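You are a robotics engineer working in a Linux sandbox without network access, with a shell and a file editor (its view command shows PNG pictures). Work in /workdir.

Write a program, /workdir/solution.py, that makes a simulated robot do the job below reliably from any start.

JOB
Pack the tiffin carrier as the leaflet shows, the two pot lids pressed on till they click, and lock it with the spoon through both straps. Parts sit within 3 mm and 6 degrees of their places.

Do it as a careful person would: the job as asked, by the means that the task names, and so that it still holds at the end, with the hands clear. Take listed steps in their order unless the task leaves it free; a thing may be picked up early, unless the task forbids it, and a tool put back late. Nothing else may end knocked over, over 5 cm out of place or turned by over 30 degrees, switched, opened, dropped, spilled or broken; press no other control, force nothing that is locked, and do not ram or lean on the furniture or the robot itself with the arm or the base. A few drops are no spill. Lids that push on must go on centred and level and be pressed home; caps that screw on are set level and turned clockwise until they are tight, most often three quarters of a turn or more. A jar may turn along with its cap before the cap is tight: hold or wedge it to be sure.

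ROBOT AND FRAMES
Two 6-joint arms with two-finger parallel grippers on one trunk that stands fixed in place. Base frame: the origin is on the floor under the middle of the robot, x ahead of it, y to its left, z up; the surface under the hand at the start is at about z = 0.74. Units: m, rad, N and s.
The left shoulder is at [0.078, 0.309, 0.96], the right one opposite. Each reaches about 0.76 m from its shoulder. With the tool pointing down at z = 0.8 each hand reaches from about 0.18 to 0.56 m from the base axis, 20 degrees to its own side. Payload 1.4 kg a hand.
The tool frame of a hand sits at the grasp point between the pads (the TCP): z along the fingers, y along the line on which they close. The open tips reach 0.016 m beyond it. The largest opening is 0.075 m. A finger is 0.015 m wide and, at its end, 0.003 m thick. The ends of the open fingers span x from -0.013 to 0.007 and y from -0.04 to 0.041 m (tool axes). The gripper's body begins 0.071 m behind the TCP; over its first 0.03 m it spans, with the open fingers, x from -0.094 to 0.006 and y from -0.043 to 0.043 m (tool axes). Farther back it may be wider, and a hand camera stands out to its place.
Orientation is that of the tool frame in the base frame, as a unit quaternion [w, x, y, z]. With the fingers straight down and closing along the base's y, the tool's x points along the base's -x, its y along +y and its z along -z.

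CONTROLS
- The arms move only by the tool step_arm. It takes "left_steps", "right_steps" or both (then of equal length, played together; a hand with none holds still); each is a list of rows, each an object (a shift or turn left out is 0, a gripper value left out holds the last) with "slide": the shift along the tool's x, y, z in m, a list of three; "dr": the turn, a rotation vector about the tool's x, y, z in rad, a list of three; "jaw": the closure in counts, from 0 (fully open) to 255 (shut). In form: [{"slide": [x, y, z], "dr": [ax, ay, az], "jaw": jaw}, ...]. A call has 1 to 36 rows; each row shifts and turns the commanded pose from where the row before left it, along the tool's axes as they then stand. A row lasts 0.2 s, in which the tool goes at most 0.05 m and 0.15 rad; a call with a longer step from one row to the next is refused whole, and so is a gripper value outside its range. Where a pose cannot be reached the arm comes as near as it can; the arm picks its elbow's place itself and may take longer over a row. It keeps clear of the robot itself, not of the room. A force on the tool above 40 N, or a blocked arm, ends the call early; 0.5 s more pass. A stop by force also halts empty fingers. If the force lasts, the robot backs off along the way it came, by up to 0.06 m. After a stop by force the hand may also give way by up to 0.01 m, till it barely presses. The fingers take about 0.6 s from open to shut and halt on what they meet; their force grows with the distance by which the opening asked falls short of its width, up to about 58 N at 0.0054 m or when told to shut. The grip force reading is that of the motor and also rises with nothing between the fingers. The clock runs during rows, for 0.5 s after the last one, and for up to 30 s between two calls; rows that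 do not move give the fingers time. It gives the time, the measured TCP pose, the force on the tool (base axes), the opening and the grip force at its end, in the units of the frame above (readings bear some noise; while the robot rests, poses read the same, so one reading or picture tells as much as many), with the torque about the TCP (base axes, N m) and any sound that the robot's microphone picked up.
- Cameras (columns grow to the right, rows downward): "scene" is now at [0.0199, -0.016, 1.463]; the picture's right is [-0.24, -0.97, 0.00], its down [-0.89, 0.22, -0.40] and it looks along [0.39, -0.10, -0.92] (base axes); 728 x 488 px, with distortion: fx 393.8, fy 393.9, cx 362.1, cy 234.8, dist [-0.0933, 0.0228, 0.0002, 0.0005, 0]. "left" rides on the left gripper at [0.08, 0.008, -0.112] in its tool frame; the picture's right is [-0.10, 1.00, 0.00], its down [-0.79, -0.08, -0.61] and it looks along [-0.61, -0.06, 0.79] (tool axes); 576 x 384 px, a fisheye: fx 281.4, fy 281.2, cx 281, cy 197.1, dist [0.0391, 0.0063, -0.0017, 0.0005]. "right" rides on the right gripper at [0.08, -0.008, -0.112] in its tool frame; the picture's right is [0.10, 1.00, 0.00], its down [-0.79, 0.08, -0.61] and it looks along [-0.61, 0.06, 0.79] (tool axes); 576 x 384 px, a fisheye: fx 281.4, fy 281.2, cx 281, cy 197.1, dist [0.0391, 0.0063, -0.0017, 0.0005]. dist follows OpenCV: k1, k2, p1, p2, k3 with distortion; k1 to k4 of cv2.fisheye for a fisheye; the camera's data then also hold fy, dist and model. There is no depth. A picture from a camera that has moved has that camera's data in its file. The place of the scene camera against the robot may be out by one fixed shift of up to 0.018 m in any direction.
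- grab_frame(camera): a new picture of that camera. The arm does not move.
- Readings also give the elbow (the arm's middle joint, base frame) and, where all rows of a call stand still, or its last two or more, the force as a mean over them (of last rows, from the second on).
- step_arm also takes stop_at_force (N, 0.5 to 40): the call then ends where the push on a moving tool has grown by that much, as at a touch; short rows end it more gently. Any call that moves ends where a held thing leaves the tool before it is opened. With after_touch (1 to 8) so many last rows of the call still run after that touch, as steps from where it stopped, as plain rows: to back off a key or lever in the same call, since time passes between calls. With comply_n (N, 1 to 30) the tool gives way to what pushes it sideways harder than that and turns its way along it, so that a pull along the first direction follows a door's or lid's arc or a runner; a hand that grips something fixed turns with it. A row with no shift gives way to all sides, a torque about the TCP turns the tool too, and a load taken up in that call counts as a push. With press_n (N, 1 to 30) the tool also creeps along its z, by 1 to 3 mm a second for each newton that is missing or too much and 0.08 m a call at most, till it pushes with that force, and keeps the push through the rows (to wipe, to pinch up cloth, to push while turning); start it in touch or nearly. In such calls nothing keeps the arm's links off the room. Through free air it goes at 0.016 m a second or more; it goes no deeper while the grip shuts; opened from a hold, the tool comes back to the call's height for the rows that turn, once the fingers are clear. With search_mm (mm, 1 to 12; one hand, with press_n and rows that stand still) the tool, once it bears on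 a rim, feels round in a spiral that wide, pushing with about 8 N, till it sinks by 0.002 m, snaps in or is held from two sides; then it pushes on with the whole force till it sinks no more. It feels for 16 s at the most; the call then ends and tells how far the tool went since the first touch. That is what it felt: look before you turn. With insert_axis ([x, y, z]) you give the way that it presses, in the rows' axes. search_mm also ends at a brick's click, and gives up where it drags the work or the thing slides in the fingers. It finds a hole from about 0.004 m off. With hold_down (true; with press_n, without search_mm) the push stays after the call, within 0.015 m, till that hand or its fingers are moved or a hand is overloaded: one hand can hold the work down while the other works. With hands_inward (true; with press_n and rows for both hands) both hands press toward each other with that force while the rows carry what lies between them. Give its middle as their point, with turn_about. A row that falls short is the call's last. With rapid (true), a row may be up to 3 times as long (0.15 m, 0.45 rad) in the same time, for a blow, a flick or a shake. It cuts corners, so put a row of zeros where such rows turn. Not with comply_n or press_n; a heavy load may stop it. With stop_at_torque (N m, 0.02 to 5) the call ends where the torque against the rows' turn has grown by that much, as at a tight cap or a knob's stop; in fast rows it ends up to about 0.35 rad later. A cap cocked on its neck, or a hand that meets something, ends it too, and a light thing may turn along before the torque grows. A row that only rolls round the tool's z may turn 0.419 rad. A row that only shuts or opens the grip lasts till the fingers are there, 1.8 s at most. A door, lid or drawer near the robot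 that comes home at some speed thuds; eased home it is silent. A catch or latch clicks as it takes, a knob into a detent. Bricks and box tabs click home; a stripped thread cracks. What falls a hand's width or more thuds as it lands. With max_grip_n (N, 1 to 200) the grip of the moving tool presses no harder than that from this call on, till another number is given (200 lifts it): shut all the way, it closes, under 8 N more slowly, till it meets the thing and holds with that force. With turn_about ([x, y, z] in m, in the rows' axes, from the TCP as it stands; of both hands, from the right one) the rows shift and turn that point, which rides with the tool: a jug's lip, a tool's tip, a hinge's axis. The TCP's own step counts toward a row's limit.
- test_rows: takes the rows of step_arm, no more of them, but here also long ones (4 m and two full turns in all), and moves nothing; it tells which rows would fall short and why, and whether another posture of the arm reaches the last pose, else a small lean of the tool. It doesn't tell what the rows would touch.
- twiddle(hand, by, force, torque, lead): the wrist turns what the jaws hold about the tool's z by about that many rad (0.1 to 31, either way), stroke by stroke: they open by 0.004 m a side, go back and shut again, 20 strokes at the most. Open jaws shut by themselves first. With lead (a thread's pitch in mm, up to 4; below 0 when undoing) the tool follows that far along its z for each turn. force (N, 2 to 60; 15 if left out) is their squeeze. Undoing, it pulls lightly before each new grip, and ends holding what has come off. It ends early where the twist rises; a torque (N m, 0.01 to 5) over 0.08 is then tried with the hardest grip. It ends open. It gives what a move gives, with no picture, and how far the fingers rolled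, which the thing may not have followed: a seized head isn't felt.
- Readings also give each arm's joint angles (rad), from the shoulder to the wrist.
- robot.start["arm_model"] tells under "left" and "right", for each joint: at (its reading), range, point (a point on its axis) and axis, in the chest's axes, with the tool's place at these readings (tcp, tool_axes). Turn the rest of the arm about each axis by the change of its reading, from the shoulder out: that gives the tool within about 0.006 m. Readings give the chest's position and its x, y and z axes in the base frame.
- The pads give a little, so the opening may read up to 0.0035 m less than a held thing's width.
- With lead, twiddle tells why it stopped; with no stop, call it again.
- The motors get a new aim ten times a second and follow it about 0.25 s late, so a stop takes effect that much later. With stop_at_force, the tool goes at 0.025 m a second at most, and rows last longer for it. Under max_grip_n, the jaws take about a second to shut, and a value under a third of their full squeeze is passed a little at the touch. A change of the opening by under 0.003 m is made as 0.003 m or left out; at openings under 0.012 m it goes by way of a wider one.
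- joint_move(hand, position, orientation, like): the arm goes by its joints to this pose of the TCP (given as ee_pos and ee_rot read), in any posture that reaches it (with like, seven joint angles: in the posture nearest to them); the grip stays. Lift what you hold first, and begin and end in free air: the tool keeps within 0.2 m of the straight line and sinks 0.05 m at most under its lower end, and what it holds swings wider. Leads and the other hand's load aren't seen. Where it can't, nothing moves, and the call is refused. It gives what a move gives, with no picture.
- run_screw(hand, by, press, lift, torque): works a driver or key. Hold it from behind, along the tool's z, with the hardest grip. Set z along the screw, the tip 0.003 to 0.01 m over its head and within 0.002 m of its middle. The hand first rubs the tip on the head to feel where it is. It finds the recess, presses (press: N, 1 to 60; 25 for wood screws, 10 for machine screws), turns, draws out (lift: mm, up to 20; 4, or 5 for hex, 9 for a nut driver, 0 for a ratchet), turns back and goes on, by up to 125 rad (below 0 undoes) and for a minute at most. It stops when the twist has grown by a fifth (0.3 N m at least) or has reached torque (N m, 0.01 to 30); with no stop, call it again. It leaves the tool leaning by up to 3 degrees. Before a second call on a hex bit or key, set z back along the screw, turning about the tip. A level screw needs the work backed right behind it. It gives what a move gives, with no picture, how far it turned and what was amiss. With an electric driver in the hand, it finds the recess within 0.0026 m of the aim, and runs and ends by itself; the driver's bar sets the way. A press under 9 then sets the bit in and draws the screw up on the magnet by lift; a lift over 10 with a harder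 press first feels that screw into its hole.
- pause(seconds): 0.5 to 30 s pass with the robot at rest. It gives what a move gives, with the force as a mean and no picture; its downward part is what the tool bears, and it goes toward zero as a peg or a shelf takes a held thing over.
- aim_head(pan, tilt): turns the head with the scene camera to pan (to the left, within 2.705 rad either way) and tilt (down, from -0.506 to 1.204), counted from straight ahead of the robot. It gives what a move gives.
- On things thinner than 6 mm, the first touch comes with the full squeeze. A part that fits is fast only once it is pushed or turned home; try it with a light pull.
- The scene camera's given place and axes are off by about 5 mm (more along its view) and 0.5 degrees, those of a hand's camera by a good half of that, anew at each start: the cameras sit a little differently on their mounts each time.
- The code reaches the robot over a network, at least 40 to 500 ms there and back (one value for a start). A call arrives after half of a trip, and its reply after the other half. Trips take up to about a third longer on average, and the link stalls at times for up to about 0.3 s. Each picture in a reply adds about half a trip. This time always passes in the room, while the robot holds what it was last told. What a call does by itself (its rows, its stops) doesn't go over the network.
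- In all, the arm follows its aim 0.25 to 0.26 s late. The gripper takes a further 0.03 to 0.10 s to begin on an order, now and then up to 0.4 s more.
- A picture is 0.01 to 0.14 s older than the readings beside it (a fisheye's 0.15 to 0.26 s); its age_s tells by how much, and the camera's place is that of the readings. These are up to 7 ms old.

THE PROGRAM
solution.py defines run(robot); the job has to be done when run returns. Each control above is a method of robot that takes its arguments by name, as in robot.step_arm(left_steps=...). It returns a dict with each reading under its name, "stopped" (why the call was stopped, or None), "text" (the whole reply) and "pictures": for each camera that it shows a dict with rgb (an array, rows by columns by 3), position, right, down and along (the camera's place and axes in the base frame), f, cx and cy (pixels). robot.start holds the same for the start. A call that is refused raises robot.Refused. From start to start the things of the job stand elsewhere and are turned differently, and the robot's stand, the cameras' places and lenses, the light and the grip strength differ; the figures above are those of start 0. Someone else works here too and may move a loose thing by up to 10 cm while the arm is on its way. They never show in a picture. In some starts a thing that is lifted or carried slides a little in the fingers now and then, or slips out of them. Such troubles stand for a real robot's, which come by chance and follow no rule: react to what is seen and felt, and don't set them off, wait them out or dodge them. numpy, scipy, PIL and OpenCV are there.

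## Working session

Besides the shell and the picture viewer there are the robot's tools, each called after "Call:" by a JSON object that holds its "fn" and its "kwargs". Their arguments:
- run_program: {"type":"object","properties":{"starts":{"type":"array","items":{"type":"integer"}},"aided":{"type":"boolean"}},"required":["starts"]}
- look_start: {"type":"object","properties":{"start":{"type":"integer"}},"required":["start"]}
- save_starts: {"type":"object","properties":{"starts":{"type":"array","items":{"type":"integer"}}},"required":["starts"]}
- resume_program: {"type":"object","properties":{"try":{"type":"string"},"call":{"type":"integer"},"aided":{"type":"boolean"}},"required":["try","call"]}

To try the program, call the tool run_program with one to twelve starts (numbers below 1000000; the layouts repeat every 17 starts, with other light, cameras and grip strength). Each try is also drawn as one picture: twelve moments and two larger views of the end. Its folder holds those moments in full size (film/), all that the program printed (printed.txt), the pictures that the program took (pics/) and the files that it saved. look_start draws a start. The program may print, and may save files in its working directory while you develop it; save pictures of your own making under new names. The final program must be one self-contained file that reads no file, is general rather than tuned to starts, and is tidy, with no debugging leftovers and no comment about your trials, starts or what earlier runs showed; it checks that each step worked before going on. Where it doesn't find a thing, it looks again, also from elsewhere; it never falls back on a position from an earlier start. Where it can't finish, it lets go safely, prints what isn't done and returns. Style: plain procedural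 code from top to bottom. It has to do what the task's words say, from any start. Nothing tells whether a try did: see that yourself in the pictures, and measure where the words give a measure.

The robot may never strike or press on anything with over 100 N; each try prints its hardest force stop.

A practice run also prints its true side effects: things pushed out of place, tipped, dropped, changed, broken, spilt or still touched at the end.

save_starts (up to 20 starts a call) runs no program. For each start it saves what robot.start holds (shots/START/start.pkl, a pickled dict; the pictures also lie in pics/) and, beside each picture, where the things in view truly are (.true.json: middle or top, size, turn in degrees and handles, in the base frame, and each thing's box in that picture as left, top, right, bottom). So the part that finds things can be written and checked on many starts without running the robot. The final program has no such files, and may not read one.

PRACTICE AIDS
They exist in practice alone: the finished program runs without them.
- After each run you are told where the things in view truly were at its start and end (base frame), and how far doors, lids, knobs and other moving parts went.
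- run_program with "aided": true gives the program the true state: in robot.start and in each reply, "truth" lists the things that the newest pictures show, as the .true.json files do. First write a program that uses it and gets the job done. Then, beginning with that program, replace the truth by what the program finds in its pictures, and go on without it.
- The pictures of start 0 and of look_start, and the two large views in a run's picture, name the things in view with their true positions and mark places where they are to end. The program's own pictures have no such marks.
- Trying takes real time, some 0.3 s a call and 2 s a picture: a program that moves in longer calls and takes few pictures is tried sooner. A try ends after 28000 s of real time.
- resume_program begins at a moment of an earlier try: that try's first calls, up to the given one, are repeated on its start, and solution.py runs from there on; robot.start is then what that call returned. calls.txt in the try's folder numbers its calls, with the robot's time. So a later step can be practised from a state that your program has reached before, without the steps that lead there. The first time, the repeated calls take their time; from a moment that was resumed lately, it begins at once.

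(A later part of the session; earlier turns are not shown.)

```bash
cd /workdir; cat src/p7_work.py
```

```text
# ---------------------------------------------------------------- the parts' ways into the carrier
# A stop on a part's way: the thing it is reckoned from, the place on that and the tolerance (mm).
# The last stop is where the part is to stay. Tiers and the top lid enter between the straps from
# the side, so that they cannot catch on the straps' tips.

HANDOVER = (0.33, 0.0)
SKEW = 165 * DEG
TAPS = np.array([(0, 0), (0, 1), (0, -1), (1, 0), (-1, 0), (0, 2), (0, -2), (1.4, -1.4), (1.4, 1.4), (-1.4, 1.4), (-1.4, -1.4), (0, 0)])


def stop(reference, place, tolerance, degrees=1.0):
    turns = degrees * np.array([DEG, DEG, max(0.8 * DEG, 0.015 * tolerance[1])])
    return dict(reference=reference, pose=shift(*np.array(place) * MM), tolerance=np.r_[np.array(tolerance) * MM, turns])


def straight_down(reference, heights, y=0, short=2.8):
    """From a loose stop to a fine one just above an opening, and on into it."""
    tolerances = [(2.5, 2.5, 4), (0.8, 0.8, 1.5)] + [(2, 2, 3)] * (len(heights) - 3) + [(2, 2, short)]
    return [stop(reference, (0, y, z), tolerance) for z, tolerance in zip(heights, tolerances)]


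def spoon_way():
    """Fine stops just before each strap, and steps all along so short that a blocked one cannot tip the carrier."""
    fine = {157: ((1.2, 0.9, 0.5), 0.6), 37: ((1.5, 1.2, 0.8), 0.7), 14: ((1, 4, 4), 2)}
    return [stop('frame', (171, 0, 213), (3, 1.5, 1.5)), stop('frame', (157.5, 0, 213), (2, 3, 3.5), 1.6)] + [
        stop('frame', (x, 0, 208.5), *fine.get(x, ((4, 3, 3.5), 1.6))) for x in (157, 147, 135, 122, 104, 86, 66, 52, 37, 27, 14)]


def tier_way(below):
    z = 3.5 if below == 'frame' else 45
    return [stop('frame', (0, 58, 240), (8, 8, 8)), stop('frame', (0, 58, 200), (3, 6, 4)), stop('frame', (0, 24, 198.5), (1.5, 3, 1.5)),
            stop('frame', (0, 0, 198.5), (2.5, 2, 3)), stop('frame', (0, 0, 180), (3, 3, 5)),
            stop(below, (0, 0, z + 8.5), (0.7, 0.7, 2)), stop(below, (0, 0, z), (2, 2, 2.5))]


def inner_lid_way(tier):
    return [stop('frame', (0, 0, 238), (3, 3, 4))] + straight_down(tier, (0, 55, 44, 27.8))[1:]


WAYS = {'rice tier': tier_way('frame'), 'inner lid 1': inner_lid_way('rice tier'),
        'curry tier': tier_way('rice tier'), 'inner lid 2': inner_lid_way('curry tier'),
        'chapati tier': tier_way('curry tier'), 'inner lid 3': inner_lid_way('chapati tier'),
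        'empty tier': tier_way('chapati tier'),
        'red pot': straight_down('empty tier', (68, 20, 8.8), 25.3), 'green pot': straight_down('empty tier', (68, 20, 8.8), -25.3),
        'red lid': straight_down('red pot', (66, 29.5, 19)), 'green lid': straight_down('green pot', (66, 29.5, 19)),
        'top lid': [stop('frame', (0, 55, 240), (8, 8, 8)), stop('frame', (0, 55, 204), (1.5, 6, 3)),
                    stop('empty tier', (0, 0, 55), (0.8, 0.8, 1.5)), stop('empty tier', (0, 0, 44.5), (2, 2, 3))],
        'handle': straight_down('frame', (247, 232, 220, 207), short=5),
        'spoon': spoon_way()}


def rise_of(name):
    """How far above its grasp a hand comes and goes."""
    return max(60, SHAPES[name]['height'] - SHAPES[name]['hold'][2] + 25) * MM


def table_way(name, spot, yaw):
    """The way down onto a spot of the table."""
    T = shift(*spot) @ turn('z', yaw)
    drop = max(0, 10 - SHAPES[name]['hold'][2]) * MM
    return [dict(stop('table', (0, 0, 0), (4, 4, 4.5)), pose=shift(z=z) @ T) for z in (rise_of(name), drop)]


def poses_of(way):
    return np.array([pose_of(at['reference']) @ at['pose'] for at in way])


def like(name, T, near):
    """The likeness of a part's pose T whose heading is closest to that of the pose near."""
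    angle = heading(inverse(T) @ near)
    return T @ turn('z', angle - wrap(angle, SHAPES[name]['period']) if 'period' in SHAPES[name] else angle)


def goal_at(name, at):
    return like(name, poses_of([at])[0], pose_of(name))


def miss_at(name, at):
    """How far a part is off a stop: its shift and turn in the stop's axes."""
    goal = poses_of([at])[0]
    return to_six(inverse(goal) @ like(name, pose_of(name), goal))


def plan(name, way, graze=0.0):
    """The next leg for a part: along its way or, where no grasp serves well, to a spot between."""
    picks = options(name, shift(z=np.array([rise_of(name), 0])) @ pose_of(name), graze=graze, shunned=room['tried'].get(name, ()))
    puts = options(name, poses_of(way), HANDS if way[-1]['reference'] == 'table' else ('right',), graze=graze)
    best = dict(best_leg(picks, puts), way=way)
    total, between, detour = best['cost'], [], 4 if name == 'spoon' else 1
    if things[name]['carrier'] == 'table' and total > detour + picks['least'].min() + puts['least'].min():
        for spot in free_spots(name, HANDOVER, 10):
            for yaw in np.arange(0, SHAPES[name].get('period', 0.1) - 0.01, np.pi / 6):
                down = table_way(name, spot, yaw)
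                middle = options(name, poses_of(down))
                between.append((detour + pair_bounds(picks, middle).min() + pair_bounds(middle, puts).min(), middle, down))
    for bound, middle, down in sorted(between, key=lambda entry: entry[0])[:15]:
        if bound < total - 0.5:
            second = best_leg(middle, puts, total - detour)['cost']
            first = best_leg(picks, middle, total - detour - second) if second < np.inf else dict(cost=np.inf)
            if detour + first['cost'] + second < total:
                best, total = dict(first, way=down), detour + first['cost'] + second
    if total < np.inf:
        return best
    if graze < 0.008:
        return plan(name, way, graze + 0.004)
    raise Trouble(f'no hand can take the {name} to its place')


# ---------------------------------------------------------------- picking up and putting down

def weight_of(name):
    return (0, 0, -9.81 * SHAPES[name]['mass'])


def absent(fit):
    return fit is not None and fit['share'] < 0.4 and len(fit['edges']) > 20


def holding(hand, name):
    width = arms[hand]['width'] / MM
    return arms[hand]['gap'] == 0 and width > 1.2 and abs(width + 1.5 - SHAPES[name]['thickness']) < 4


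def confirm(robot, hand, name, strict):
    """Looks at a part that is to be taken, and once more if it does not seem to be there."""
    for _ in range(2):
        fit = look(robot, hand).get(name)
        if fit is None or fit['good'] or not (strict or absent(fit)):
            return
        doubt(name, spread(4, 0.5, 0.3, 3 if 'period' in SHAPES[name] else 0))
    things[name].update(doubted=True, faint=True)
    raise Trouble(f'the {name} is not where it was')


def reach_for(robot, hand, name, grasp, height, tolerance):
    """Brings the open hand to a height above its grasp on a part, looking and correcting in turn."""
    hold = shift(*(grasp @ PINCH)[:3, 3])
    nose = inverse(grasp) @ hold
    slide(robot, hand, [shift(z=height) @ pose_of(name) @ grasp])
    for _ in range(4):
        confirm(robot, hand, name, strict=False)
        goal = shift(z=height) @ pose_of(name) @ hold
        if settle(robot, hand, nose, goal, tolerance, 3):
            return
    if (np.abs(to_six(inverse(goal) @ pose_of(hand) @ nose)) > 2 * tolerance).any():
        raise Trouble(f'the {hand} hand does not get to the {name}')


def take(robot, hand, name, grasp):
    """Takes hold of a part by a grasp: the tool's pose on the part."""
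    shape, half = SHAPES[name], opening(name) / MM / 2
    park(robot, OTHER[hand])
    go(robot, hand, readings_for(hand, shift(z=rise_of(name)) @ pose_of(name) @ grasp), opening(name))
    confirm(robot, hand, name, strict=things[name]['carrier'] == 'table' and not things[name].get('faint'))
    reach_for(robot, hand, name, grasp, rise_of(name) - 0.03, spread(2.5, 4, 2, 2))
    tips = apply(pose_of(name) @ grasp, block_points((-6, 7), (-half, half), (16,)))
    tolerance = spread(1.8, 1.4, 1.5, 1.5) * (1, 0.6 if name == 'spoon' else 1, 1, 1, 1, 1)
    reach_for(robot, hand, name, grasp, max(0, TABLE - tips[:, 2].min()), tolerance)
    fingers(robot, hand, 0, max_grip_n=shape.get('grip', 200))
    if not holding(hand, name):
        raise Trouble(f'the fingers missed the {name}')
    set_thing(name, hand, relative(name, hand), spread(2, 1.5, 1.5, 2))
    arms[hand]['load_at'] = apply(relative(name, hand), UP[None] * 0.3 * shape['height'] * MM)[0]
    look(robot, hand)


def lift(robot, hand, name):
    slide(robot, hand, [shift(z=0.008) @ pose_of(hand)], load=weight_of(name))
    rise(robot, hand, 0.055)
    doubt(name, spread(1.5, 1.5, 2, 1.5))
    look(robot, hand)
    if not holding(hand, name):
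        raise Trouble(f'the {name} has slipped out')


def tool_for(hand, name, T):
    """The tool's pose that brings the part in the hand to the pose T."""
    return T @ inverse(relative(name, hand))


def look_inside(robot, hand, way):
    """A look while a part may be touching the carrier and shifting it; the full carrier hardly moves."""
    if way is WAYS['spoon']:
        doubt('frame', spread(0.2, 0.03, 0.05, 0.1))
        return look(robot, OTHER[hand], 'scene', hand)
    if way[-1]['reference'] != 'table':
        doubt('frame', spread(0.6, 0.1, 0.2, 0.6))
    return look(robot, hand)


def loosen(hand, name):
    """Allows for a part having swung between the fingers."""
    doubt(name, np.array([MM, 0, MM, 0, 1.5 * DEG, 0]), relative(hand, name) @ PINCH)


def watch(robot, hand, name, way):
    """Sends the other hand to look on from the side, since the spoon's tip is hidden from the hand that holds it."""
    postures = readings_for(hand, tool_for(hand, name, poses_of(way)[[0, 6, -1]]))
    line = apply(pose_of('frame'), block_points((-60, 0, 60, 120, 180), (0,), (213,)))
    head_view = balls(np.linspace(line, room['head'], 20).reshape(-1, 3), -0.01)
    others = np.vstack([surroundings(), head_view] + [arm_balls(hand, q) for q in postures])
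    go(robot, OTHER[hand], vantage(OTHER[hand], line[2], heading(pose_of('frame')), others))
    loosen(hand, name)


def strap_tips():
    return apply(pose_of('frame'), block_points((-60, 60), (0,), (215,)))


def leading(hand, name, goal, tolerance):
    """The leading point of the part in the hand, where that is with the part at the pose goal, and the tolerance."""
    nose = shift(SHAPES[name].get('nose', 0) * MM)
    tolerance = tolerance if 'period' in SHAPES[name] else np.r_[tolerance[:5], 0.3]
    return inverse(pose_of(hand)) @ like(name, pose_of(name), goal) @ nose, goal @ nose, tolerance


def align(robot, hand, name, way, at):
    """Nudges and looks in turn till the part in the hand is at a stop; a part that does not follow is not forced."""
    stuck = 0
    for _ in range(4):
        nose, goal, tolerance = leading(hand, name, poses_of([at])[0], at['tolerance'])
        if settle(robot, hand, nose, goal, tolerance, 3):
            return
        stuck += (np.abs(to_six(inverse(goal) @ pose_of(hand) @ nose)) > tolerance + spread(3, 3, 2.5, 2.5)).any()
        look_inside(robot, hand, way)
        if way[-1]['reference'] != 'table' and np.linalg.norm(strap_tips() - room['tips'], axis=1).max() > 0.007:
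            raise Trouble('the carrier is being pushed')
        if stuck > 1:
            raise Trouble(f'the {name} cannot be lined up')


def advance(robot, hand, name, way, start, end, last):
    """Goes from one stop to the next, if near by the joints that keep the line best; tells whether the part got there."""
    for beyond in (0.002 * (last and name != 'spoon'), 0.003):
        a, b = poses_of([start, end])
        line = unit((inverse(b) @ a)[:3, 3])
        goal, turns = b @ shift(*-beyond * line), np.array([1, 0.8, 0.6] if name == 'spoon' else [1.5, 1.5, 1.2]) * DEG
        if np.linalg.norm(goal[:3, 3] - pose_of(name)[:3, 3]) > 0.026:
            slide(robot, hand, [tool_for(hand, name, like(name, goal, pose_of(name)))])
        else:
            nudge(robot, hand, best_step(hand, *leading(hand, name, goal, np.r_[(0.5 + 2 * line ** 2) * MM, turns])), free=False)
        if name == 'spoon' and miss_at(name, end)[:3] @ line > 0.006:
            note('step', name, end)
            return False
        look_inside(robot, hand, way)
        note('step', name, end)
        if not holding(hand, name):
            raise Trouble(f'the {name} has slipped out')
        if miss_at(name, end)[:3] @ line < max(end['tolerance'][:3] @ line ** 2, 0 if last else 0.004):
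            return True
    return False


def leg_of(name, way):
    """The index of the stop that a part has passed last."""
    places = poses_of(way)[:, :3, 3]
    return np.argmin(rod_distance(pose_of(name)[None, :3, 3], places[:-1], places[1:]))


def follow(robot, hand, name, way):
    """Leads a part from stop to stop; where it is held up, it goes back and tries a little to the side."""
    offset = np.zeros(3)
    for index in range(leg_of(name, way), len(way) - 1):
        a, b = poses_of(way[index:index + 2])
        along = np.argmax(np.abs(inverse(b) @ a)[:3, 3])
        across = np.eye(3)[[axis for axis in (1, 0, 2) if axis != along]] * SHAPES[name].get('tap', 1.3) * MM
        for aside in offset + TAPS @ across:
            start, end = [dict(at, pose=at['pose'] @ shift(*aside)) for at in way[index:index + 2]]
            align(robot, hand, name, way, start)
            note('aligned', name, way[index])
            if index == len(way) - 2 or name == 'spoon' and index in (2, 10):
                checkpoint(robot, name + ' hover')
            if advance(robot, hand, name, way, start, end, index == len(way) - 2):
                offset = aside
                break
            note('BLOCKED', name, end)
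            slide(robot, hand, [shift(*(poses_of([start])[0] - pose_of(name))[:3, 3]) @ pose_of(hand)])
            loosen(hand, name)
            doubt('frame', spread(0.5, 0, 0, 0.3))
            look_inside(robot, hand, way)
        else:
            raise Trouble(f'the {name} does not go in')
    if way is WAYS['spoon']:
        align(robot, hand, name, way, end)


def press(robot, hand, name, way):
    """Presses a pot's lid harder and harder, till it clicks."""
    for force in (8, 14, 19, 24, 29, 34):
        if not arms[hand]['clicked']:
            drive(robot, hand, arms[hand]['q'][None], 0.02, (0, 0, force))
            note(f'press {force}', name, way[-1])
    drive(robot, hand, arms[hand]['q'][None], load=(0, 0, 0))
    if not arms[hand]['clicked']:
        raise Trouble(f'the {name} does not click')


def let_go(robot, hand, name, way):
    """Opens the fingers, draws the hand off and checks that the part has stayed at its place."""
    at = way[-1]
    if np.abs(arms[hand]['load']).max() > 1.5:
        drive(robot, hand, arms[hand]['q'][None], load=(0, 0, 0))
    arms[hand]['load'] = np.zeros(3)
    place = like(name, relative(name, at['reference']), at['pose'])
    fingers(robot, hand, opening(name))
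    arms[hand]['way'] = None
    set_thing(name, at['reference'], place, spread(1.5, 1.5, 1.2, 1.5))
    things[name]['packed'] = at['reference'] != 'table'
    gone = []
    for up in (0.025, max(rise_of(name), -np.diff(poses_of(way)[[0, -1], 2, 3])[0]) - 0.025):
        rise(robot, hand, up, 0.08)
        fit = look_inside(robot, hand, way).get(name)
        gone.append(fit is not None and fit['share'] < 0.48 if name == 'spoon' else name in TIERS and absent(fit))
        note('left', name, at)
    for flat in ('frame', name):
        if things[flat]['carrier'] == 'table':
            lay_flat(flat)
    if packed(name) and not arms[hand]['clicked'] and (all(gone) or not in_place(name)):
        things[name]['packed'] = False
        raise Trouble(f'the {name} does not sit right')


def in_place(name):
    limits = spread(2.8, 5.5, 5, 2.5) * (1, 1, 1, 3, 1, 1) if name == 'spoon' else spread(4, 5.5, 5, 5)
    return (np.abs(miss_at(name, WAYS[name][-1])) < limits).all()


def bring(robot, hand, name, way, end):
    """Carries the part in the hand to the start of its way; end is the likeness in which it is to arrive."""
    go(robot, hand, readings_for(hand, tool_for(hand, name, like(name, poses_of(way)[0], end))))


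def put(robot, hand, name, way):
    """Takes the part in the hand along the rest of its way and leaves it at the end."""
    arms[hand].update(way=way, clicked=False)
    if way is WAYS['spoon']:
        watch(robot, hand, name, way)
    if not carrier_seen(look_inside(robot, hand, way)) and way[-1]['reference'] != 'table':
        doubt('frame', spread(3, 0, 0, 1))
        if not carrier_seen(look_inside(robot, hand, way)):
            raise Trouble('the carrier is not where it was')
    room['tips'] = strap_tips()
    follow(robot, hand, name, way)
    if 'pot' in way[-1]['reference']:
        press(robot, hand, name, way)
    let_go(robot, hand, name, way)


def carry(robot, name, way):
    """Takes a part along a way or, where it has to change grasps, to a spot between."""
    leg, on_table = plan(name, way), things[name]['carrier'] == 'table'
    hand = leg['hand']
    print('=====', name, hand, round(leg['cost'], 1), 'lean %.0f' % (tilt(leg['grasp'] @ DOWN) / DEG), leg['grasp'][:3, 3] / MM,
          leg['way'][-1]['reference'], leg['end'][:2, 3] / MM)
    set_turned(name, inverse(pose_of(name)) @ leg['start'])
    room['tried'].setdefault(name, []).append(pose_of(name) @ leg['grasp'])
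    take(robot, hand, name, leg['grasp'])
    if on_table:
        lift(robot, hand, name)
        bring(robot, hand, name, leg['way'], leg['end'])
    else:
        drive(robot, hand, arms[hand]['q'][None], load=weight_of(name))
    print('  in hand', to_six(leg['grasp'] @ relative(name, hand)) * (1e3, 1e3, 1e3, 57, 57, 57), arms[hand]['width'])
    put(robot, hand, name, leg['way'])
    room['tried'][name].pop()


# ---------------------------------------------------------------- after a mishap

def back_out(robot, hand, name):
    """Takes the part in the hand back to the start of the way that it is on, or else a little up."""
    way = arms[hand]['way']
    if way is None:
        return rise(robot, hand, 0.03)
    ahead, *places = poses_of(way)[leg_of(name, way) + 1::-1, :3, 3]
    line = unit(ahead - places[0])
    here = ahead + line * ((pose_of(name)[:3, 3] - ahead) @ line)
    slide(robot, hand, [shift(*place - here) @ pose_of(hand) for place in places], 0.04, weight_of(name))
    arms[hand]['way'] = None


def set_aside(robot, hand, name):
    """Stands the part in the hand on a free spot of the table."""
    grasp, best = inverse(relative(name, hand)), (np.inf, None, None)
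    for spot in free_spots(name, pose_of(name)[:2, 3], 12):
        for yaw in np.arange(0, SHAPES[name].get('period', 0.1) - 0.01, np.pi / 6):
            way = table_way(name, spot, yaw)
            option = options(name, poses_of(way), (hand,), grasp)
            option['least'] += 4 * travel(readings_for(hand, option['ways'][:, 0] @ grasp), arms[hand]['q'])
            cost, poses = full_cost(option, (HANDS.index(hand), 0))
            best = min(best, (cost, way, poses), key=lambda entry: entry[0])
    if best[1] is None:
        raise Trouble(f'no room to set the {name} down')
    bring(robot, hand, name, best[1], best[2][-1])
    put(robot, hand, name, best[1])


def fallen(name, way):
    """Enters a part that has left the fingers: in the carrier if it was over it, else on the table below."""
    T = upright(pose_of(name))
    if way and way[-1]['reference'] != 'table':
        at = way[-1]
        x, y = miss_at(name, at)[:2]
        if np.hypot(x, y) < (0.06 if name == 'spoon' else 0.015):
            T = like(name, at['pose'] @ shift(x, y), relative(name, at['reference']))
            return set_thing(name, at['reference'], T, spread(5, 4, 4, 4))
    set_thing(name, 'table', shift(*T[:2, 3]) @ turn('z', heading(T)), standing(name, 8, 8))


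def free_hands(robot):
    """Sets down what the hands hold, and parks them."""
    for hand in sorted(HANDS, key=lambda hand: cargo_of(hand) is None):
        arm, name = arms[hand], (cargo_of(hand) or [None])[0]
        if arm['way'] and arm['way'][-1]['reference'] != 'table':
            doubt('frame', spread(2, 0, 0, 3))
        if name and holding(hand, name):
            back_out(robot, hand, name)
            look(robot, 'scene')
            set_aside(robot, hand, name)
        elif travel(arm['q'], PARKED) > 0.03:
            way = arm['way']
            arm.update(load=np.zeros(3), way=None)
            if name:
                fallen(name, way)
            if arm['gap'] == 0:
                fingers(robot, hand, arm['width'] + 0.016)
            rise(robot, hand, 0.05)
    for hand in SIDE:
        park(robot, hand)


def review(robot):
    """Brings the places of the carrier and the loose parts up to date; what neither hand nor head found is sought anew."""
    picture = inspect(robot, 'scene')
    verdict = picture['verdict']
    for name in list(things):
        if things[name].pop('doubted', False) and not (name in verdict and verdict[name]['good']):
            del things[name]
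    if packed('rice tier') and not carrier_seen(verdict):
        find_carrier(robot)
        picture = inspect(robot, 'scene')
    if packed('rice tier'):
        check_heading(picture)
    find_missing(robot)


def give_up(robot):
    """Lowers whatever is still held till it rests, lets go and draws the hands back."""
    with contextlib.suppress(Trouble):
        return free_hands(robot)
    for hand in SIDE:
        name = (cargo_of(hand) or [None])[0]
        if name and arms[hand]['way'] is None:
            path = straight(hand, [pose_of(hand), shift(z=TABLE - pose_of(name)[2, 3]) @ pose_of(hand)])
            with contextlib.suppress(Trouble):
                send(robot, hand, rows_to(hand, aims_for(hand, path, 0, arms[hand]['load'])), stop_at_force=12)
        if name:
            fallen(name, None)
        arms[hand]['load'] = np.zeros(3)
        with contextlib.suppress(Trouble):
            fingers(robot, hand, opening(name) if name else 0.075)
            rise(robot, hand, 0.08)
            park(robot, hand)


# ---------------------------------------------------------------- the job

def siting():
    """The next errand for standing the frame where the right hand works best: straps nearly in line with that arm."""
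    out = pose_of('frame')[:2, 3] - SHOULDER['right'][:2, 3]
    skew = wrap(np.arctan2(out[1], out[0]) - SKEW - heading(pose_of('frame')), np.pi)
    reach, angle = grid(np.arange(0.36, 0.402, 0.005), np.arange(0, 56, 1) * DEG)
    spots = SHOULDER['right'][:2, 3] + reach[:, None] * np.c_[np.cos(angle), np.sin(angle)]
    fixed = (cdist(spots, room['clutter'][:, :2]) - room['clutter'][:, 3]).min(1) - 0.062
    nearest = np.argmin(np.linalg.norm(spots - pose_of('frame')[:2, 3], axis=1))
    if abs(skew) < 6 * DEG and np.linalg.norm(spots[nearest] - pose_of('frame')[:2, 3]) < 0.012 and fixed[nearest] > 0.07:
        if np.cos(np.arctan2(out[1], out[0]) - heading(pose_of('frame'))) > 0:
            set_turned('frame', turn('z', np.pi))
        return None
    gaps = {name: cdist(spots, apply(pose_of(name), SHAPES[name]['points'])[:, :2]).min(1) - 0.062 for name in things if name != 'frame'}
    costs = ((reach - 0.375) / 0.03) ** 2 + (angle - 0.5) ** 2 + 30 * np.maximum(0, 1 - fixed / 0.1)
    for name, gap in gaps.items():
        costs += np.where(gap < 0.012, 30 if name == 'spoon' else 2.5, np.maximum(0, 1.5 - gap / 0.016))
    best = np.argmin(costs)
    for name, gap in gaps.items():
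        if gap[best] < 0.012:
            T = pose_of(name)
            return name, table_way(name, free_spots(name, T[:2, 3], 1, [(*spots[best], TABLE, 0.075)])[0], heading(T))
    return 'frame', table_way('frame', spots[best], angle[best] - SKEW)


def next_errand():
    """The next part to be moved, and its way; parts that later ones hide are no longer looked for."""
    done = list(itertools.takewhile(packed, WAYS))
    for i, name in enumerate(done):
        things[name]['covered'] = any(later in TIERS + ('top lid',) for later in done[i + 1:])
    name = list(WAYS)[len(done)]
    return (siting() if things['rice tier']['carrier'] == 'table' else None) or (name, WAYS[name])


def pack(robot):
    """Runs errand after errand; after a mishap it frees the hands and goes on."""
    mishaps, upset = 0, False
    for _ in range(100):
        try:
            if upset:
                free_hands(robot)
            upset = False
            checkpoint(robot, 'errand')
            review(robot)
            carry(robot, *next_errand())
        except Trouble as trouble:
            print(f'Mishap: {trouble}.')
            mishaps, upset = mishaps + 1, True
        if packed('spoon'):
            return
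        if mishaps > 24:
            break
    raise Trouble('too much has gone wrong')


def run(robot):
    begin_belief()
    begin_arms(robot)
    try:
        survey(robot)
        pack(robot)
        free_hands(robot)
        print('The carrier is packed and locked.')
    except Trouble as trouble:
        give_up(robot)
        print(f'Stopped, as {trouble}. Not in place:', ', '.join(name for name in WAYS if not packed(name)) or 'nothing')


def note(*a):
    pass


def checkpoint(*a):
    pass
```

```bash
cd /workdir; cat src/p1_math.py src/p2_models.py
```

```text
"""Pack a tiffin carrier with two soft arms.

The leaflet's order: frame, rice tier, inner lid, curry tier, inner lid, chapati tier, inner lid,
empty tier, two pots, their lids, top lid, handle, spoon.

One Kalman filter holds the pose of every part and the errors of the arms and cameras; each picture
updates it by fitting the parts' outlines. Grasps and paths are searched against a model of the
hands. Poses are 4x4 matrices in metres; the shapes of parts and hands are given in millimetres.
"""
import contextlib
import itertools

import cv2
import numpy as np
from scipy.ndimage import binary_erosion
from scipy.sparse.csgraph import dijkstra
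from scipy.spatial import ConvexHull
from scipy.spatial.distance import cdist
from scipy.spatial.transform import Rotation

MM = 0.001
DEG = np.pi / 180
TABLE, STAND_TOP, STAND_FRONT = 0.74, 0.86, 0.16
HANDS = ('left', 'right')
SIDE = {'left': 1, 'right': -1}
OTHER = {'left': 'right', 'right': 'left'}
rng = np.random.default_rng(0)


class Trouble(Exception):
    """A step that did not work out."""


# ---------------------------------------------------------------- poses

def shift(x=0.0, y=0.0, z=0.0):
    x, y, z = np.broadcast_arrays(x, y, z)
    T = np.zeros(x.shape + (4, 4)) + np.eye(4)
    T[..., 0, 3], T[..., 1, 3], T[..., 2, 3] = x, y, z
    return T


def turn(axis, angle):
    i, j = {'x': (1, 2), 'y': (2, 0), 'z': (0, 1)}[axis]
    T = np.zeros(np.shape(angle) + (4, 4)) + np.eye(4)
    T[..., i, i] = T[..., j, j] = np.cos(angle)
    T[..., j, i] = np.sin(angle)
    T[..., i, j] = -np.sin(angle)
    return T


def inverse(T):
    out = np.zeros_like(T)
    out[..., :3, :3] = np.swapaxes(T[..., :3, :3], -1, -2)
    out[..., :3, 3] = -(out[..., :3, :3] @ T[..., :3, 3:])[..., 0]
    out[..., 3, 3] = 1
    return out


def apply(T, points):
    return points @ np.swapaxes(T[..., :3, :3], -1, -2) + T[..., None, :3, 3]


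def to_pose(six):
    T = shift(*six[:3])
    T[:3, :3] = cv2.Rodrigues(np.array(six[3:], float))[0]
    return T


def to_six(T):
    return np.concatenate([T[..., :3, 3], Rotation.from_matrix(T[..., :3, :3]).as_rotvec()], -1)


def adjoint(T):
    """Carries a small motion (shift, turn) from the axes of T to the axes that T is given in."""
    A = np.zeros((6, 6))
    A[:3, :3] = A[3:, 3:] = T[:3, :3]
    A[:3, 3:] = np.cross(T[:3, 3], T[:3, :3].T).T
    return A


def heading(T):
    return np.arctan2(T[..., 1, 0], T[..., 0, 0])


def tilt(T):
    return np.arccos(np.clip(T[..., 2, 2], -1, 1))


def upright(T):
    return shift(*T[:3, 3]) @ turn('z', heading(T))


def wrap(angle, period=2 * np.pi):
    return (angle + period / 2) % period - period / 2


def unit(v):
    return v / (np.linalg.norm(v, axis=-1, keepdims=True) + 1e-12)


def spread(sideways, up, tilt_deg, yaw_deg):
    return np.array([sideways * MM, sideways * MM, up * MM, tilt_deg * DEG, tilt_deg * DEG, yaw_deg * DEG])


def grid(*axes):
    return [g.ravel() for g in np.meshgrid(*axes, indexing='ij')]


# ---------------------------------------------------------------- the arms' geometry

DOWN = np.diag([-1.0, 1.0, -1.0, 1.0])
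SHOULDER = {hand: shift(0.06, 0.3 * side, 0.96) for hand, side in SIDE.items()}
UPPER, FORE, CRANK, WRIST = 0.264, np.hypot(0.245, 0.06), np.arctan2(0.06, 0.245), 0.074
TOOL = shift(-0.044, 0, -0.1663) @ DOWN
PINCH = shift(z=0.009)
MOUNT = {'left': to_pose([0.08, 0.008, -0.112, -0.4967, -0.5478, 1.6014]),
         'right': to_pose([0.08, -0.008, -0.112, -0.5337, -0.4841, 1.4151])}
LOWEST = np.array([-2.0, -1.2, CRANK + 0.35, -1.535, 0.035, -2.059])
HIGHEST = np.array([2.0, 2.05, 3.05, 1.535, 3.106, 2.059])
LINK_MASSES = [(1, 1.3, (0, 0, 0.132)), (2, 1.0, (0.13, 0, 0.05)), (3, 0.45, (0, 0, -0.05)),
               (4, 0.35, (0, 0, -0.03)), (5, 0.75, (-0.02, 0, -0.08))]


def links(hand, q):
    """The frames of the six joints and of the tool, for one or many sets of joint angles."""
    side, square = SIDE[hand], np.pi / 2
    q = np.moveaxis(q, -1, 0)
    steps = [SHOULDER[hand] @ turn('z', -side * q[0]),
             shift(0.02) @ turn('y', q[1]),
             shift(z=UPPER) @ turn('y', q[2] - square),
             shift(0.245, 0, 0.06) @ turn('y', q[3] - square),
             shift(z=-WRIST) @ turn('x', side * (q[4] - square)),
             turn('z', side * q[5]), TOOL]
    return list(itertools.accumulate(steps, np.matmul))


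def joint_twists(hand, frames):
    """The motion (shift at the origin, turn) that each joint gives the tool, one row a joint."""
    signs = np.array([-SIDE[hand], 1, 1, 1, SIDE[hand], SIDE[hand]])[:, None]
    axes = signs * np.stack([F[..., :3, i] for F, i in zip(frames, (2, 1, 1, 1, 0, 2))], -2)
    points = np.stack([F[..., :3, 3] for F in frames[:6]], -2)
    return np.concatenate([np.cross(points, axes), axes], -1)


def torques(twists, point, force):
    wrench = np.concatenate([np.broadcast_to(force, point.shape), np.cross(point, force)], -1)
    return (twists @ wrench[..., None])[..., 0]


def own_weight(frames, twists):
    total = 0
    for link, mass, middle in LINK_MASSES:
        point = apply(frames[link], np.array([middle]))[..., 0, :]
        total = total + torques(twists, point, (0, 0, -9.81 * mass)) * (np.arange(6) <= link)
    return total


def joints_for(hand, T):
    """Joint angles that give the tool's pose; out of reach, the elbow is left straight."""
    side = SIDE[hand]
    wrist = inverse(SHOULDER[hand]) @ T @ inverse(TOOL)
    swing = np.arctan2(wrist[..., 1, 3], wrist[..., 0, 3])
    local = turn('z', -swing) @ wrist
    along = -local[..., :3, 2]
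    aside = np.arcsin(np.clip(along[..., 1], -1, 1))
    pitch = np.arctan2(along[..., 0], along[..., 2]) % (2 * np.pi)
    out = local[..., 0, 3] - 0.02 - WRIST * np.sin(pitch)
    up = local[..., 2, 3] - WRIST * np.cos(pitch)
    bend = np.arccos(np.clip((out ** 2 + up ** 2 - UPPER ** 2 - FORE ** 2) / (2 * UPPER * FORE), -1, 1))
    lift = np.arctan2(out, up) - np.arctan2(FORE * np.sin(bend), UPPER + FORE * np.cos(bend))
    roll = heading(turn('x', -aside) @ turn('y', np.pi - pitch) @ local)
    return np.stack([-side * swing, lift, bend + CRANK, pitch - lift - bend - CRANK,
                     np.pi / 2 + side * aside, side * roll], -1)


def joint_room(q):
    return np.minimum(q - LOWEST, HIGHEST - q).min(-1)


def pointing(yaw, lean):
    """The tool leaning from straight down toward the heading yaw, its closing line level."""
    return turn('z', yaw) @ turn('y', -lean) @ DOWN


# ---------------------------------------------------------------- shapes
# An outline is a list of edge samples, one row each: place, tangent, normal of the face that it
# bounds, the way out of that face, the colour (r, g, b) by which the face exceeds what lies beyond
# it (zeros: unknown), whether it shows only as a silhouette (-1: never as one), whether it has to be
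# there, and the pixels by which blur moves it outward.

STEEL, DARK, ANY = (1, 0, 0), (-0.45, -0.55, -0.7), (0, 0, 0)
RED, GREEN = (1.4, -1.0, -0.2), (-0.4, 1.7, -1.1)
STEEL_HUE = (0.4, 0.19)
UP = np.array([0.0, 0.0, 1.0])


def edge(place, tangent, face, outward, colour, silhouette=False, needed=True, blur=0.0):
    columns = [np.broadcast_to(c, place.shape) for c in (place * MM, tangent, face, outward, colour)]
    return np.hstack(columns + [np.tile([silhouette, needed, blur], (len(place), 1))])


def spokes(count):
    angle = (np.arange(count) + 0.5) * 2 * np.pi / count
    return np.c_[np.cos(angle), np.sin(angle), 0 * angle]


def circle_edge(radius, z, colour, y=0, hole=False, **flags):
    out = spokes(int(np.clip(2 * radius, 20, 80)))
    return edge(out * radius + (0, y, z), np.cross(UP, out), UP, -out if hole else out, colour, **flags)


def foot_edge(radius, z, colour, **flags):
    out = spokes(int(np.clip(2 * radius, 20, 80)))
    return edge(out * radius + (0, 0, z), np.cross(UP, out), out, -UP, colour, **flags)


def flank_edges(radius, heights, colour, **flags):
    """The two sides of an upright cylinder, wherever it is seen from."""
    out = np.repeat(spokes(36), len(heights), 0)
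    place = out * radius + np.tile(heights, 36)[:, None] * UP
    before, after = apply(turn('z', -5 * DEG), out), apply(turn('z', 5 * DEG), out)
    return np.vstack([edge(place, UP, a, b, colour, True, **flags) for a, b in ((before, after), (after, before))])


def line_edge(start, end, count, face, outward, colour, **flags):
    start, end = np.array(start, float), np.array(end, float)
    place = start + (np.arange(count)[:, None] + 0.5) / count * (end - start)
    return edge(place, unit(end - start), face, unit(np.array(outward, float)), colour, **flags)


def polygon_edges(corners, z, colour, gap, **flags):
    """A level face: corners counter-clockwise for its outline, clockwise for a hole in it."""
    parts = []
    for a, b in zip(corners, corners[1:]):
        count = max(1, round(np.hypot(b[0] - a[0], b[1] - a[1]) / gap))
        parts.append(line_edge((*a, z), (*b, z), count, UP, (b[1] - a[1], a[0] - b[0], 0), colour, **flags))
    return np.vstack(parts)


def plate_edges(top, thickness):
    """A plate with the given top face, before a background of any brightness; its sides lie in shade."""
    far, near = top.copy(), top.copy()
    far[:, 12:16], near[:, 15] = (0, 0, 0, 1), -1
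    foot = moved(far, shift(z=-thickness * MM))
    foot[:, 6:9], foot[:, 9:12], foot[:, 16] = top[:, 9:12], -UP, 0
    return np.vstack([far, near, foot])


def moved(edges, T):
    out = edges.copy()
    out[:, :3] = apply(T, edges[:, :3])
    out[:, 3:12] = (edges[:, 3:12].reshape(-1, 3) @ T[:3, :3].T).reshape(-1, 9)
    return out


def both_ends(edges):
    return np.vstack([edges, moved(edges, turn('z', np.pi))])


def both_sides(edges):
    return np.vstack([edges, moved(edges, np.diag([1.0, -1.0, 1.0, 1.0]))])


def ring_points(radius, heights, gap=9):
    out = spokes(max(8, int(2 * np.pi * radius / gap)))
    return np.vstack([out * radius + (0, 0, z) for z in heights]) * MM


def block_points(xs, ys, zs):
    return np.column_stack(grid(xs, ys, zs)) * MM


def disc_points(radii, z):
    return np.vstack([ring_points(radius, (z,), 6) for radius in radii])


def tier_shape(hue, empty=False):
    lug = polygon_edges([(57.5, 9.85), (65.9, 9.85), (65.9, 12.3), (57.5, 12.3)], 48, STEEL, 1.7, needed=False, blur=0.5)
    return dict(edges=[circle_edge(55.75, 50.7, STEEL, blur=0.73), both_ends(both_sides(lug)),
                       foot_edge(56.1, 5, ANY, needed=False)],
                walls=[(55, 2, 50)], discs=[(55, 3 if empty else 30)], radius=67, height=51,
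                points=[ring_points(56, (51, 28), 7), block_points((-65, 65), (-11, 11), (47,))], girth=60,
                hold=(0, 55.2, 42), around=range(-60, 61, 12), facings=(0, 180), thickness=4, spare=8,
                mass=0.15 if empty else 0.3, period=np.pi, patch=disc_points((8, 16, 24, 32), 30), hue=hue)


def frame_shape():
    strap, slant = [], (0, 0.82, 0.57)
    for x, face in ((62, (1, 0, 0)), (59, (-1, 0, 0))):
        side = line_edge((x, 8, 15), (x, 8, 218), 24, face, (0, 1, 0), ANY, silhouette=True, needed=False)
        flat = line_edge((x, 8, 15), (x, 8, 218), 24, (0, 1, 0), face, ANY, silhouette=True, needed=False)
        bevel = line_edge((x, 8, 220), (x, 2.5, 228), 3, face, slant, ANY, silhouette=True, needed=False)
        slot = [line_edge((x, 5.5, 211), (x, 5.5, 215.5), 2, face, (0, -1, 0), ANY, needed=False),
                line_edge((x, 0, 216), (x, 5, 216), 2, face, -UP, ANY, needed=False)]
        strap += [both_ends(both_sides(part)) for part in (side, flat, bevel, *slot)]
    tip = [line_edge((x, 8, 220), (x, 2.5, 228), 5, slant, (out, 0, 0), STEEL, blur=0.3) for x, out in ((62, 1), (59, -1))]
    tip += [line_edge((59.5, 8, 220), (61.5, 8, 220), 3, slant, (0, 0.57, -0.82), STEEL),
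            line_edge((59.5, -2.5, 228), (61.5, -2.5, 228), 3, slant, (0, -0.57, 0.82), ANY)]
    heights = np.r_[np.arange(12, 222, 11), 225]
    return dict(edges=[circle_edge(61.8, 3.3, STEEL, blur=0.23)] + strap, tips=both_ends(both_sides(np.vstack(tip))),
                discs=[(56, 8)], radius=62, height=228,
                boxes=[((59.3, -7.5, 3), (61.7, 7.5, 221)), ((-61.7, -7.5, 3), (-59.3, 7.5, 221))],
                points=[ring_points(60, (6,)), block_points((-60.5, 60.5), (-8, 8), heights)],
                girth=62, hold=(60.5, 0, 185), facings=(90, -90), thickness=4, spare=8.5, mass=0.25, period=np.pi,
                patch=disc_points((20, 40), 3))


def inner_lid_shape():
    return dict(edges=[circle_edge(52.2, 2.4, STEEL, blur=-0.15), circle_edge(8.9, 13.1, DARK, silhouette=True, blur=-0.35),
                       flank_edges(8.9, (5, 8.5, 12), DARK, blur=-0.15), foot_edge(9.1, 2, DARK, blur=-0.1)],
                walls=[(7.3, 2, 14.5)], discs=[(51, 1.5), (7.3, 14.5)], radius=52, height=15,
                points=[ring_points(50, (2,), 20), ring_points(8, (14,))],
                girth=52, hold=(0, 0, 12), thickness=18, spare=8, mass=0.04, patch=disc_points((30, 42), 2))


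def top_lid_shape():
    return dict(edges=[circle_edge(56.1, 8.7, STEEL, blur=0.1), circle_edge(19.2, 20.3, ANY, needed=False),
                       flank_edges(19.2, (13, 17), ANY, needed=False)],
                walls=[(18.8, 9, 20.5)], discs=[(56, 8), (18.8, 20.5)], radius=57, height=21,
                points=[ring_points(56, (9,), 15), ring_points(19.5, (21,))],
                girth=57, hold=(0, 0, 18.5), thickness=38, spare=7, mass=0.08, patch=disc_points((35, 45), 9))


def cup_shape(radius, height, edges, hue, hold, mass):
    return dict(edges=edges, walls=[(radius - 0.7, 0.5, height - 0.5)], discs=[(radius - 0.7, height - 0.5)],
                radius=radius, height=height, points=[ring_points(radius, (height,), 7), block_points([0], [0], [height])],
                girth=radius, hold=(0, 0, hold), thickness=2 * radius, spare=5, mass=mass, grip=32,
                patch=disc_points((6, 12), height), hue=hue, pure=True)


def pot_shape(colour, hue):
    """The glossy wall mirrors what is around it; only the rim has the pot's colour for sure."""
    rim = circle_edge(20.3, 26, colour)
    edges = [circle_edge(20.3, 26, colour, silhouette=True), foot_edge(20.3, 26, colour, needed=False),
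             flank_edges(19.95, range(4, 25, 4), colour, needed=False)]
    return dict(cup_shape(20.3, 26, edges, hue, 22, 0.035), aloft=np.vstack([rim, moved(rim, turn('z', np.pi / 40))]))


def pot_lid_shape(colour, hue):
    edges = [circle_edge(22.6, 11, colour, silhouette=True), flank_edges(22.7, (2, 5.5, 9), colour, needed=False),
             foot_edge(22.6, 0, colour, needed=False), foot_edge(22.7, 10.8, colour, needed=False)]
    return dict(cup_shape(22.8, 11, edges, hue, 10, 0.006), sure=0.47)


def handle_shape():
    lying = shift(z=41 * MM) @ turn('y', np.pi / 2)
    plate = polygon_edges([(0, -15), (69, -15), (69, 15), (0, 15)], 3.4, STEEL, 5, blur=0.1)
    slot = polygon_edges([(57.7, -9), (57.7, 9), (63.2, 9), (63.2, -9), (57.7, -9)], 3.3, STEEL, 5, needed=False)
    bar = [moved(flank_edges(7.5, np.linspace(-30, 30, 9), DARK, needed=False), lying),
           both_ends(moved(circle_edge(7.5, 35, DARK, silhouette=True, needed=False), lying))]
    return dict(edges=[both_ends(plate), both_ends(slot), *bar],
                aloft=np.vstack([both_ends(plate_edges(plate, 3.2)), both_ends(slot * (np.arange(18) != 12)), *bar]),
                boxes=[((-68, -14, 0.5), (68, 14, 2.3)), ((-34, -6, 35), (34, 6, 47))], radius=71, height=49,
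                points=[block_points(np.linspace(-69, 69, 11), (-15, 15), (3,)),
                        block_points(np.linspace(-35, 35, 7), (-5, 5), (47,))],
                girth=18, hold=(0, 0, 39), rolls=range(-24, 25, 12), thickness=15, spare=8, mass=0.08, period=np.pi, sure=0.68,
                patch=block_points((-52, -48, -44, 44, 48, 52), (-10, -5, 0, 5, 10), (3,)))


def spoon_shape():
    angle = np.linspace(-160, 160, 25) * DEG
    bowl = list(zip(71.5 + 21 * np.cos(angle), 14 * np.sin(angle)))
    shaft = [(50, 4), (-85, 4), (-92.5, 2), (-92.5, -2), (-85, -4), (50, -4)]
    bowl, shaft = polygon_edges(bowl, 6, STEEL, 5, blur=0.1), polygon_edges(shaft, 6, STEEL, 4, blur=0.3)
    return dict(edges=[bowl, shaft], aloft=np.vstack([bowl * (np.arange(18) != 12), plate_edges(shaft, 2.5)]),
                boxes=[((-90, -3, 4), (55, 3, 5.3)), ((57, -9, 3), (86, 9, 5.3))], radius=93, height=6,
                points=[block_points(np.linspace(-92, 92, 15), (0,), (6,)), block_points((71,), (-14, 14), (6,))],
                girth=14, hold=(72, 0, -1), facings=(0, 180), rolls=range(-8, 9, 4), bad_roll=4, thickness=28, spare=7,
                mass=0.025, period=2 * np.pi,
                creep=np.array([0.3 * MM, 0.05 * MM, 0.3 * MM, 0.3 * DEG, 0.6 * DEG, 0.08 * DEG]),
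                raised=10, unsteady=spread(0, 5, 1.2, 0), nose=-90, tap=1.9, sure=0.8, patch=block_points(range(60, 85, 4), (-6, -3, 0, 3, 6), (6,)))


def finger_edges(hand):
    """The outline of the open fingers, as the hand's own camera sees it."""
    outer_path = [(7, 11), (7, -11), (7, -16), (7, -34), (7, -51), (7, -54), (7, -60)]
    inner_path = [(-9, 12), (-14, 7), (-20, 0), (-34, -15), (-48, -26)]
    parts = []
    for side, (outer, inner, tip) in zip((SIDE[hand], -SIDE[hand]), FINGER_OUTLINE):
        for path, ys, outward in ((outer_path, outer, side), (inner_path, inner, -side)):
            corners = [np.array((x, side * y, z)) for (x, z), y in zip(path, ys)]
            parts += [line_edge(a, b, int(abs(a[2] - b[2]) / 3), (1, 0, 0), (0, outward, 0), DARK)
                      for a, b in zip(corners, corners[1:])]
        parts.append(line_edge((5, side * 39, tip), (5, side * 37.5, tip), 2, (1, 0, 0), UP, DARK))
    return np.vstack(parts)


FINGER_OUTLINE = [((40.4, 44.2, 45.7, 53.4, 60.2, 60.3, 60.4), (37.9, 38.0, 38.0, 39.0, 40.4), 16.3),
                  ((40.3, 44.2, 45.8, 53.4, 60.5, 62.0, 62.2), (38.1, 38.1, 38.2, 39.3, 41.1), 16.3)]
TIERS = ('rice tier', 'curry tier', 'chapati tier', 'empty tier')
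INNER_LIDS = ('inner lid 1', 'inner lid 2', 'inner lid 3')
SHAPES = {'frame': frame_shape(), 'top lid': top_lid_shape(), 'handle': handle_shape(), 'spoon': spoon_shape(),
          'red pot': pot_shape(RED, (1.47, 0.39)), 'green pot': pot_shape(GREEN, (0.71, 0.84)),
          'red lid': pot_lid_shape(RED, (1.52, 0.23)), 'green lid': pot_lid_shape(GREEN, (0.35, 0.72)),
          'rice tier': tier_shape((0.58, 0.3)), 'curry tier': tier_shape((1.9, 1.33)),
          'chapati tier': tier_shape((1.1, 0.66)), 'empty tier': tier_shape(STEEL_HUE, empty=True),
          **{name: inner_lid_shape() for name in INNER_LIDS}}
SHAPES = {name: dict(shape, edges=np.vstack(shape['edges']), points=np.vstack(shape['points']))
          for name, shape in SHAPES.items()}


def convex(corners):
    """A convex piece: its bounding planes, and points along its edges."""
    corners = np.array(corners, float)
    planes = np.unique(ConvexHull(corners).equations.round(6), axis=0)
    between = np.array([a + (b - a) * f for a, b in itertools.combinations(corners, 2) for f in (0.33, 0.67)])
    return dict(planes=planes, corners=corners, outline=np.vstack([corners, between]))


def finger_pieces(side):
    sections = [(16, -6, 2.5), (-12, -31, 7), (-30, -53, 15), (-45, -92, 22), (-68, -96, 27)]
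    return [convex([(x * MM, side * y * MM, z * MM) for z, back, thick in pair for x in (back, 7) for y in (0, thick)])
            for pair in zip(sections, sections[1:])]


FINGERS = {side: finger_pieces(side) for side in (1, -1)}
PALM = convex(block_points((-96, 7), (-43, 43), (-84, -60)))


def hand_pieces(width):
    """The convex pieces of a gripper, each with its shift along the closing line."""
    return [(PALM, 0.0)] + [(piece, side * width / 2) for side in FINGERS for piece in FINGERS[side]]


def arm_rods(hand, frames):
    """The rest of an arm as rods with round ends: their starts, their ends and their radii."""
    eye = 8 * SIDE[hand]
    rods = [(1, (0, 0, 0), (0, 0, 264), 45), (2, (0, 0, 0), (40, 0, 55), 45), (2, (40, 0, 55), (245, 0, 60), 38),
            (3, (0, 0, 0), (62, 0, -74), 36), (3, (45, 0, -74), (68, 0, -74), 41),
            (6, (-44, 0, -90), (-44, 0, -180), 30), (6, (-82, 0, -88), (-60, 0, -88), 19),
            (6, (-15, 0, -118), (80, eye, -118), 5), (6, (87, eye, -118), (88, eye, -118), 18)]
    ends = np.stack([apply(frames[link], np.array([a, b]) * MM) for link, a, b, _ in rods], -3)
    return ends[..., 0, :], ends[..., 1, :], np.array([rod[3] for rod in rods]) * MM
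```

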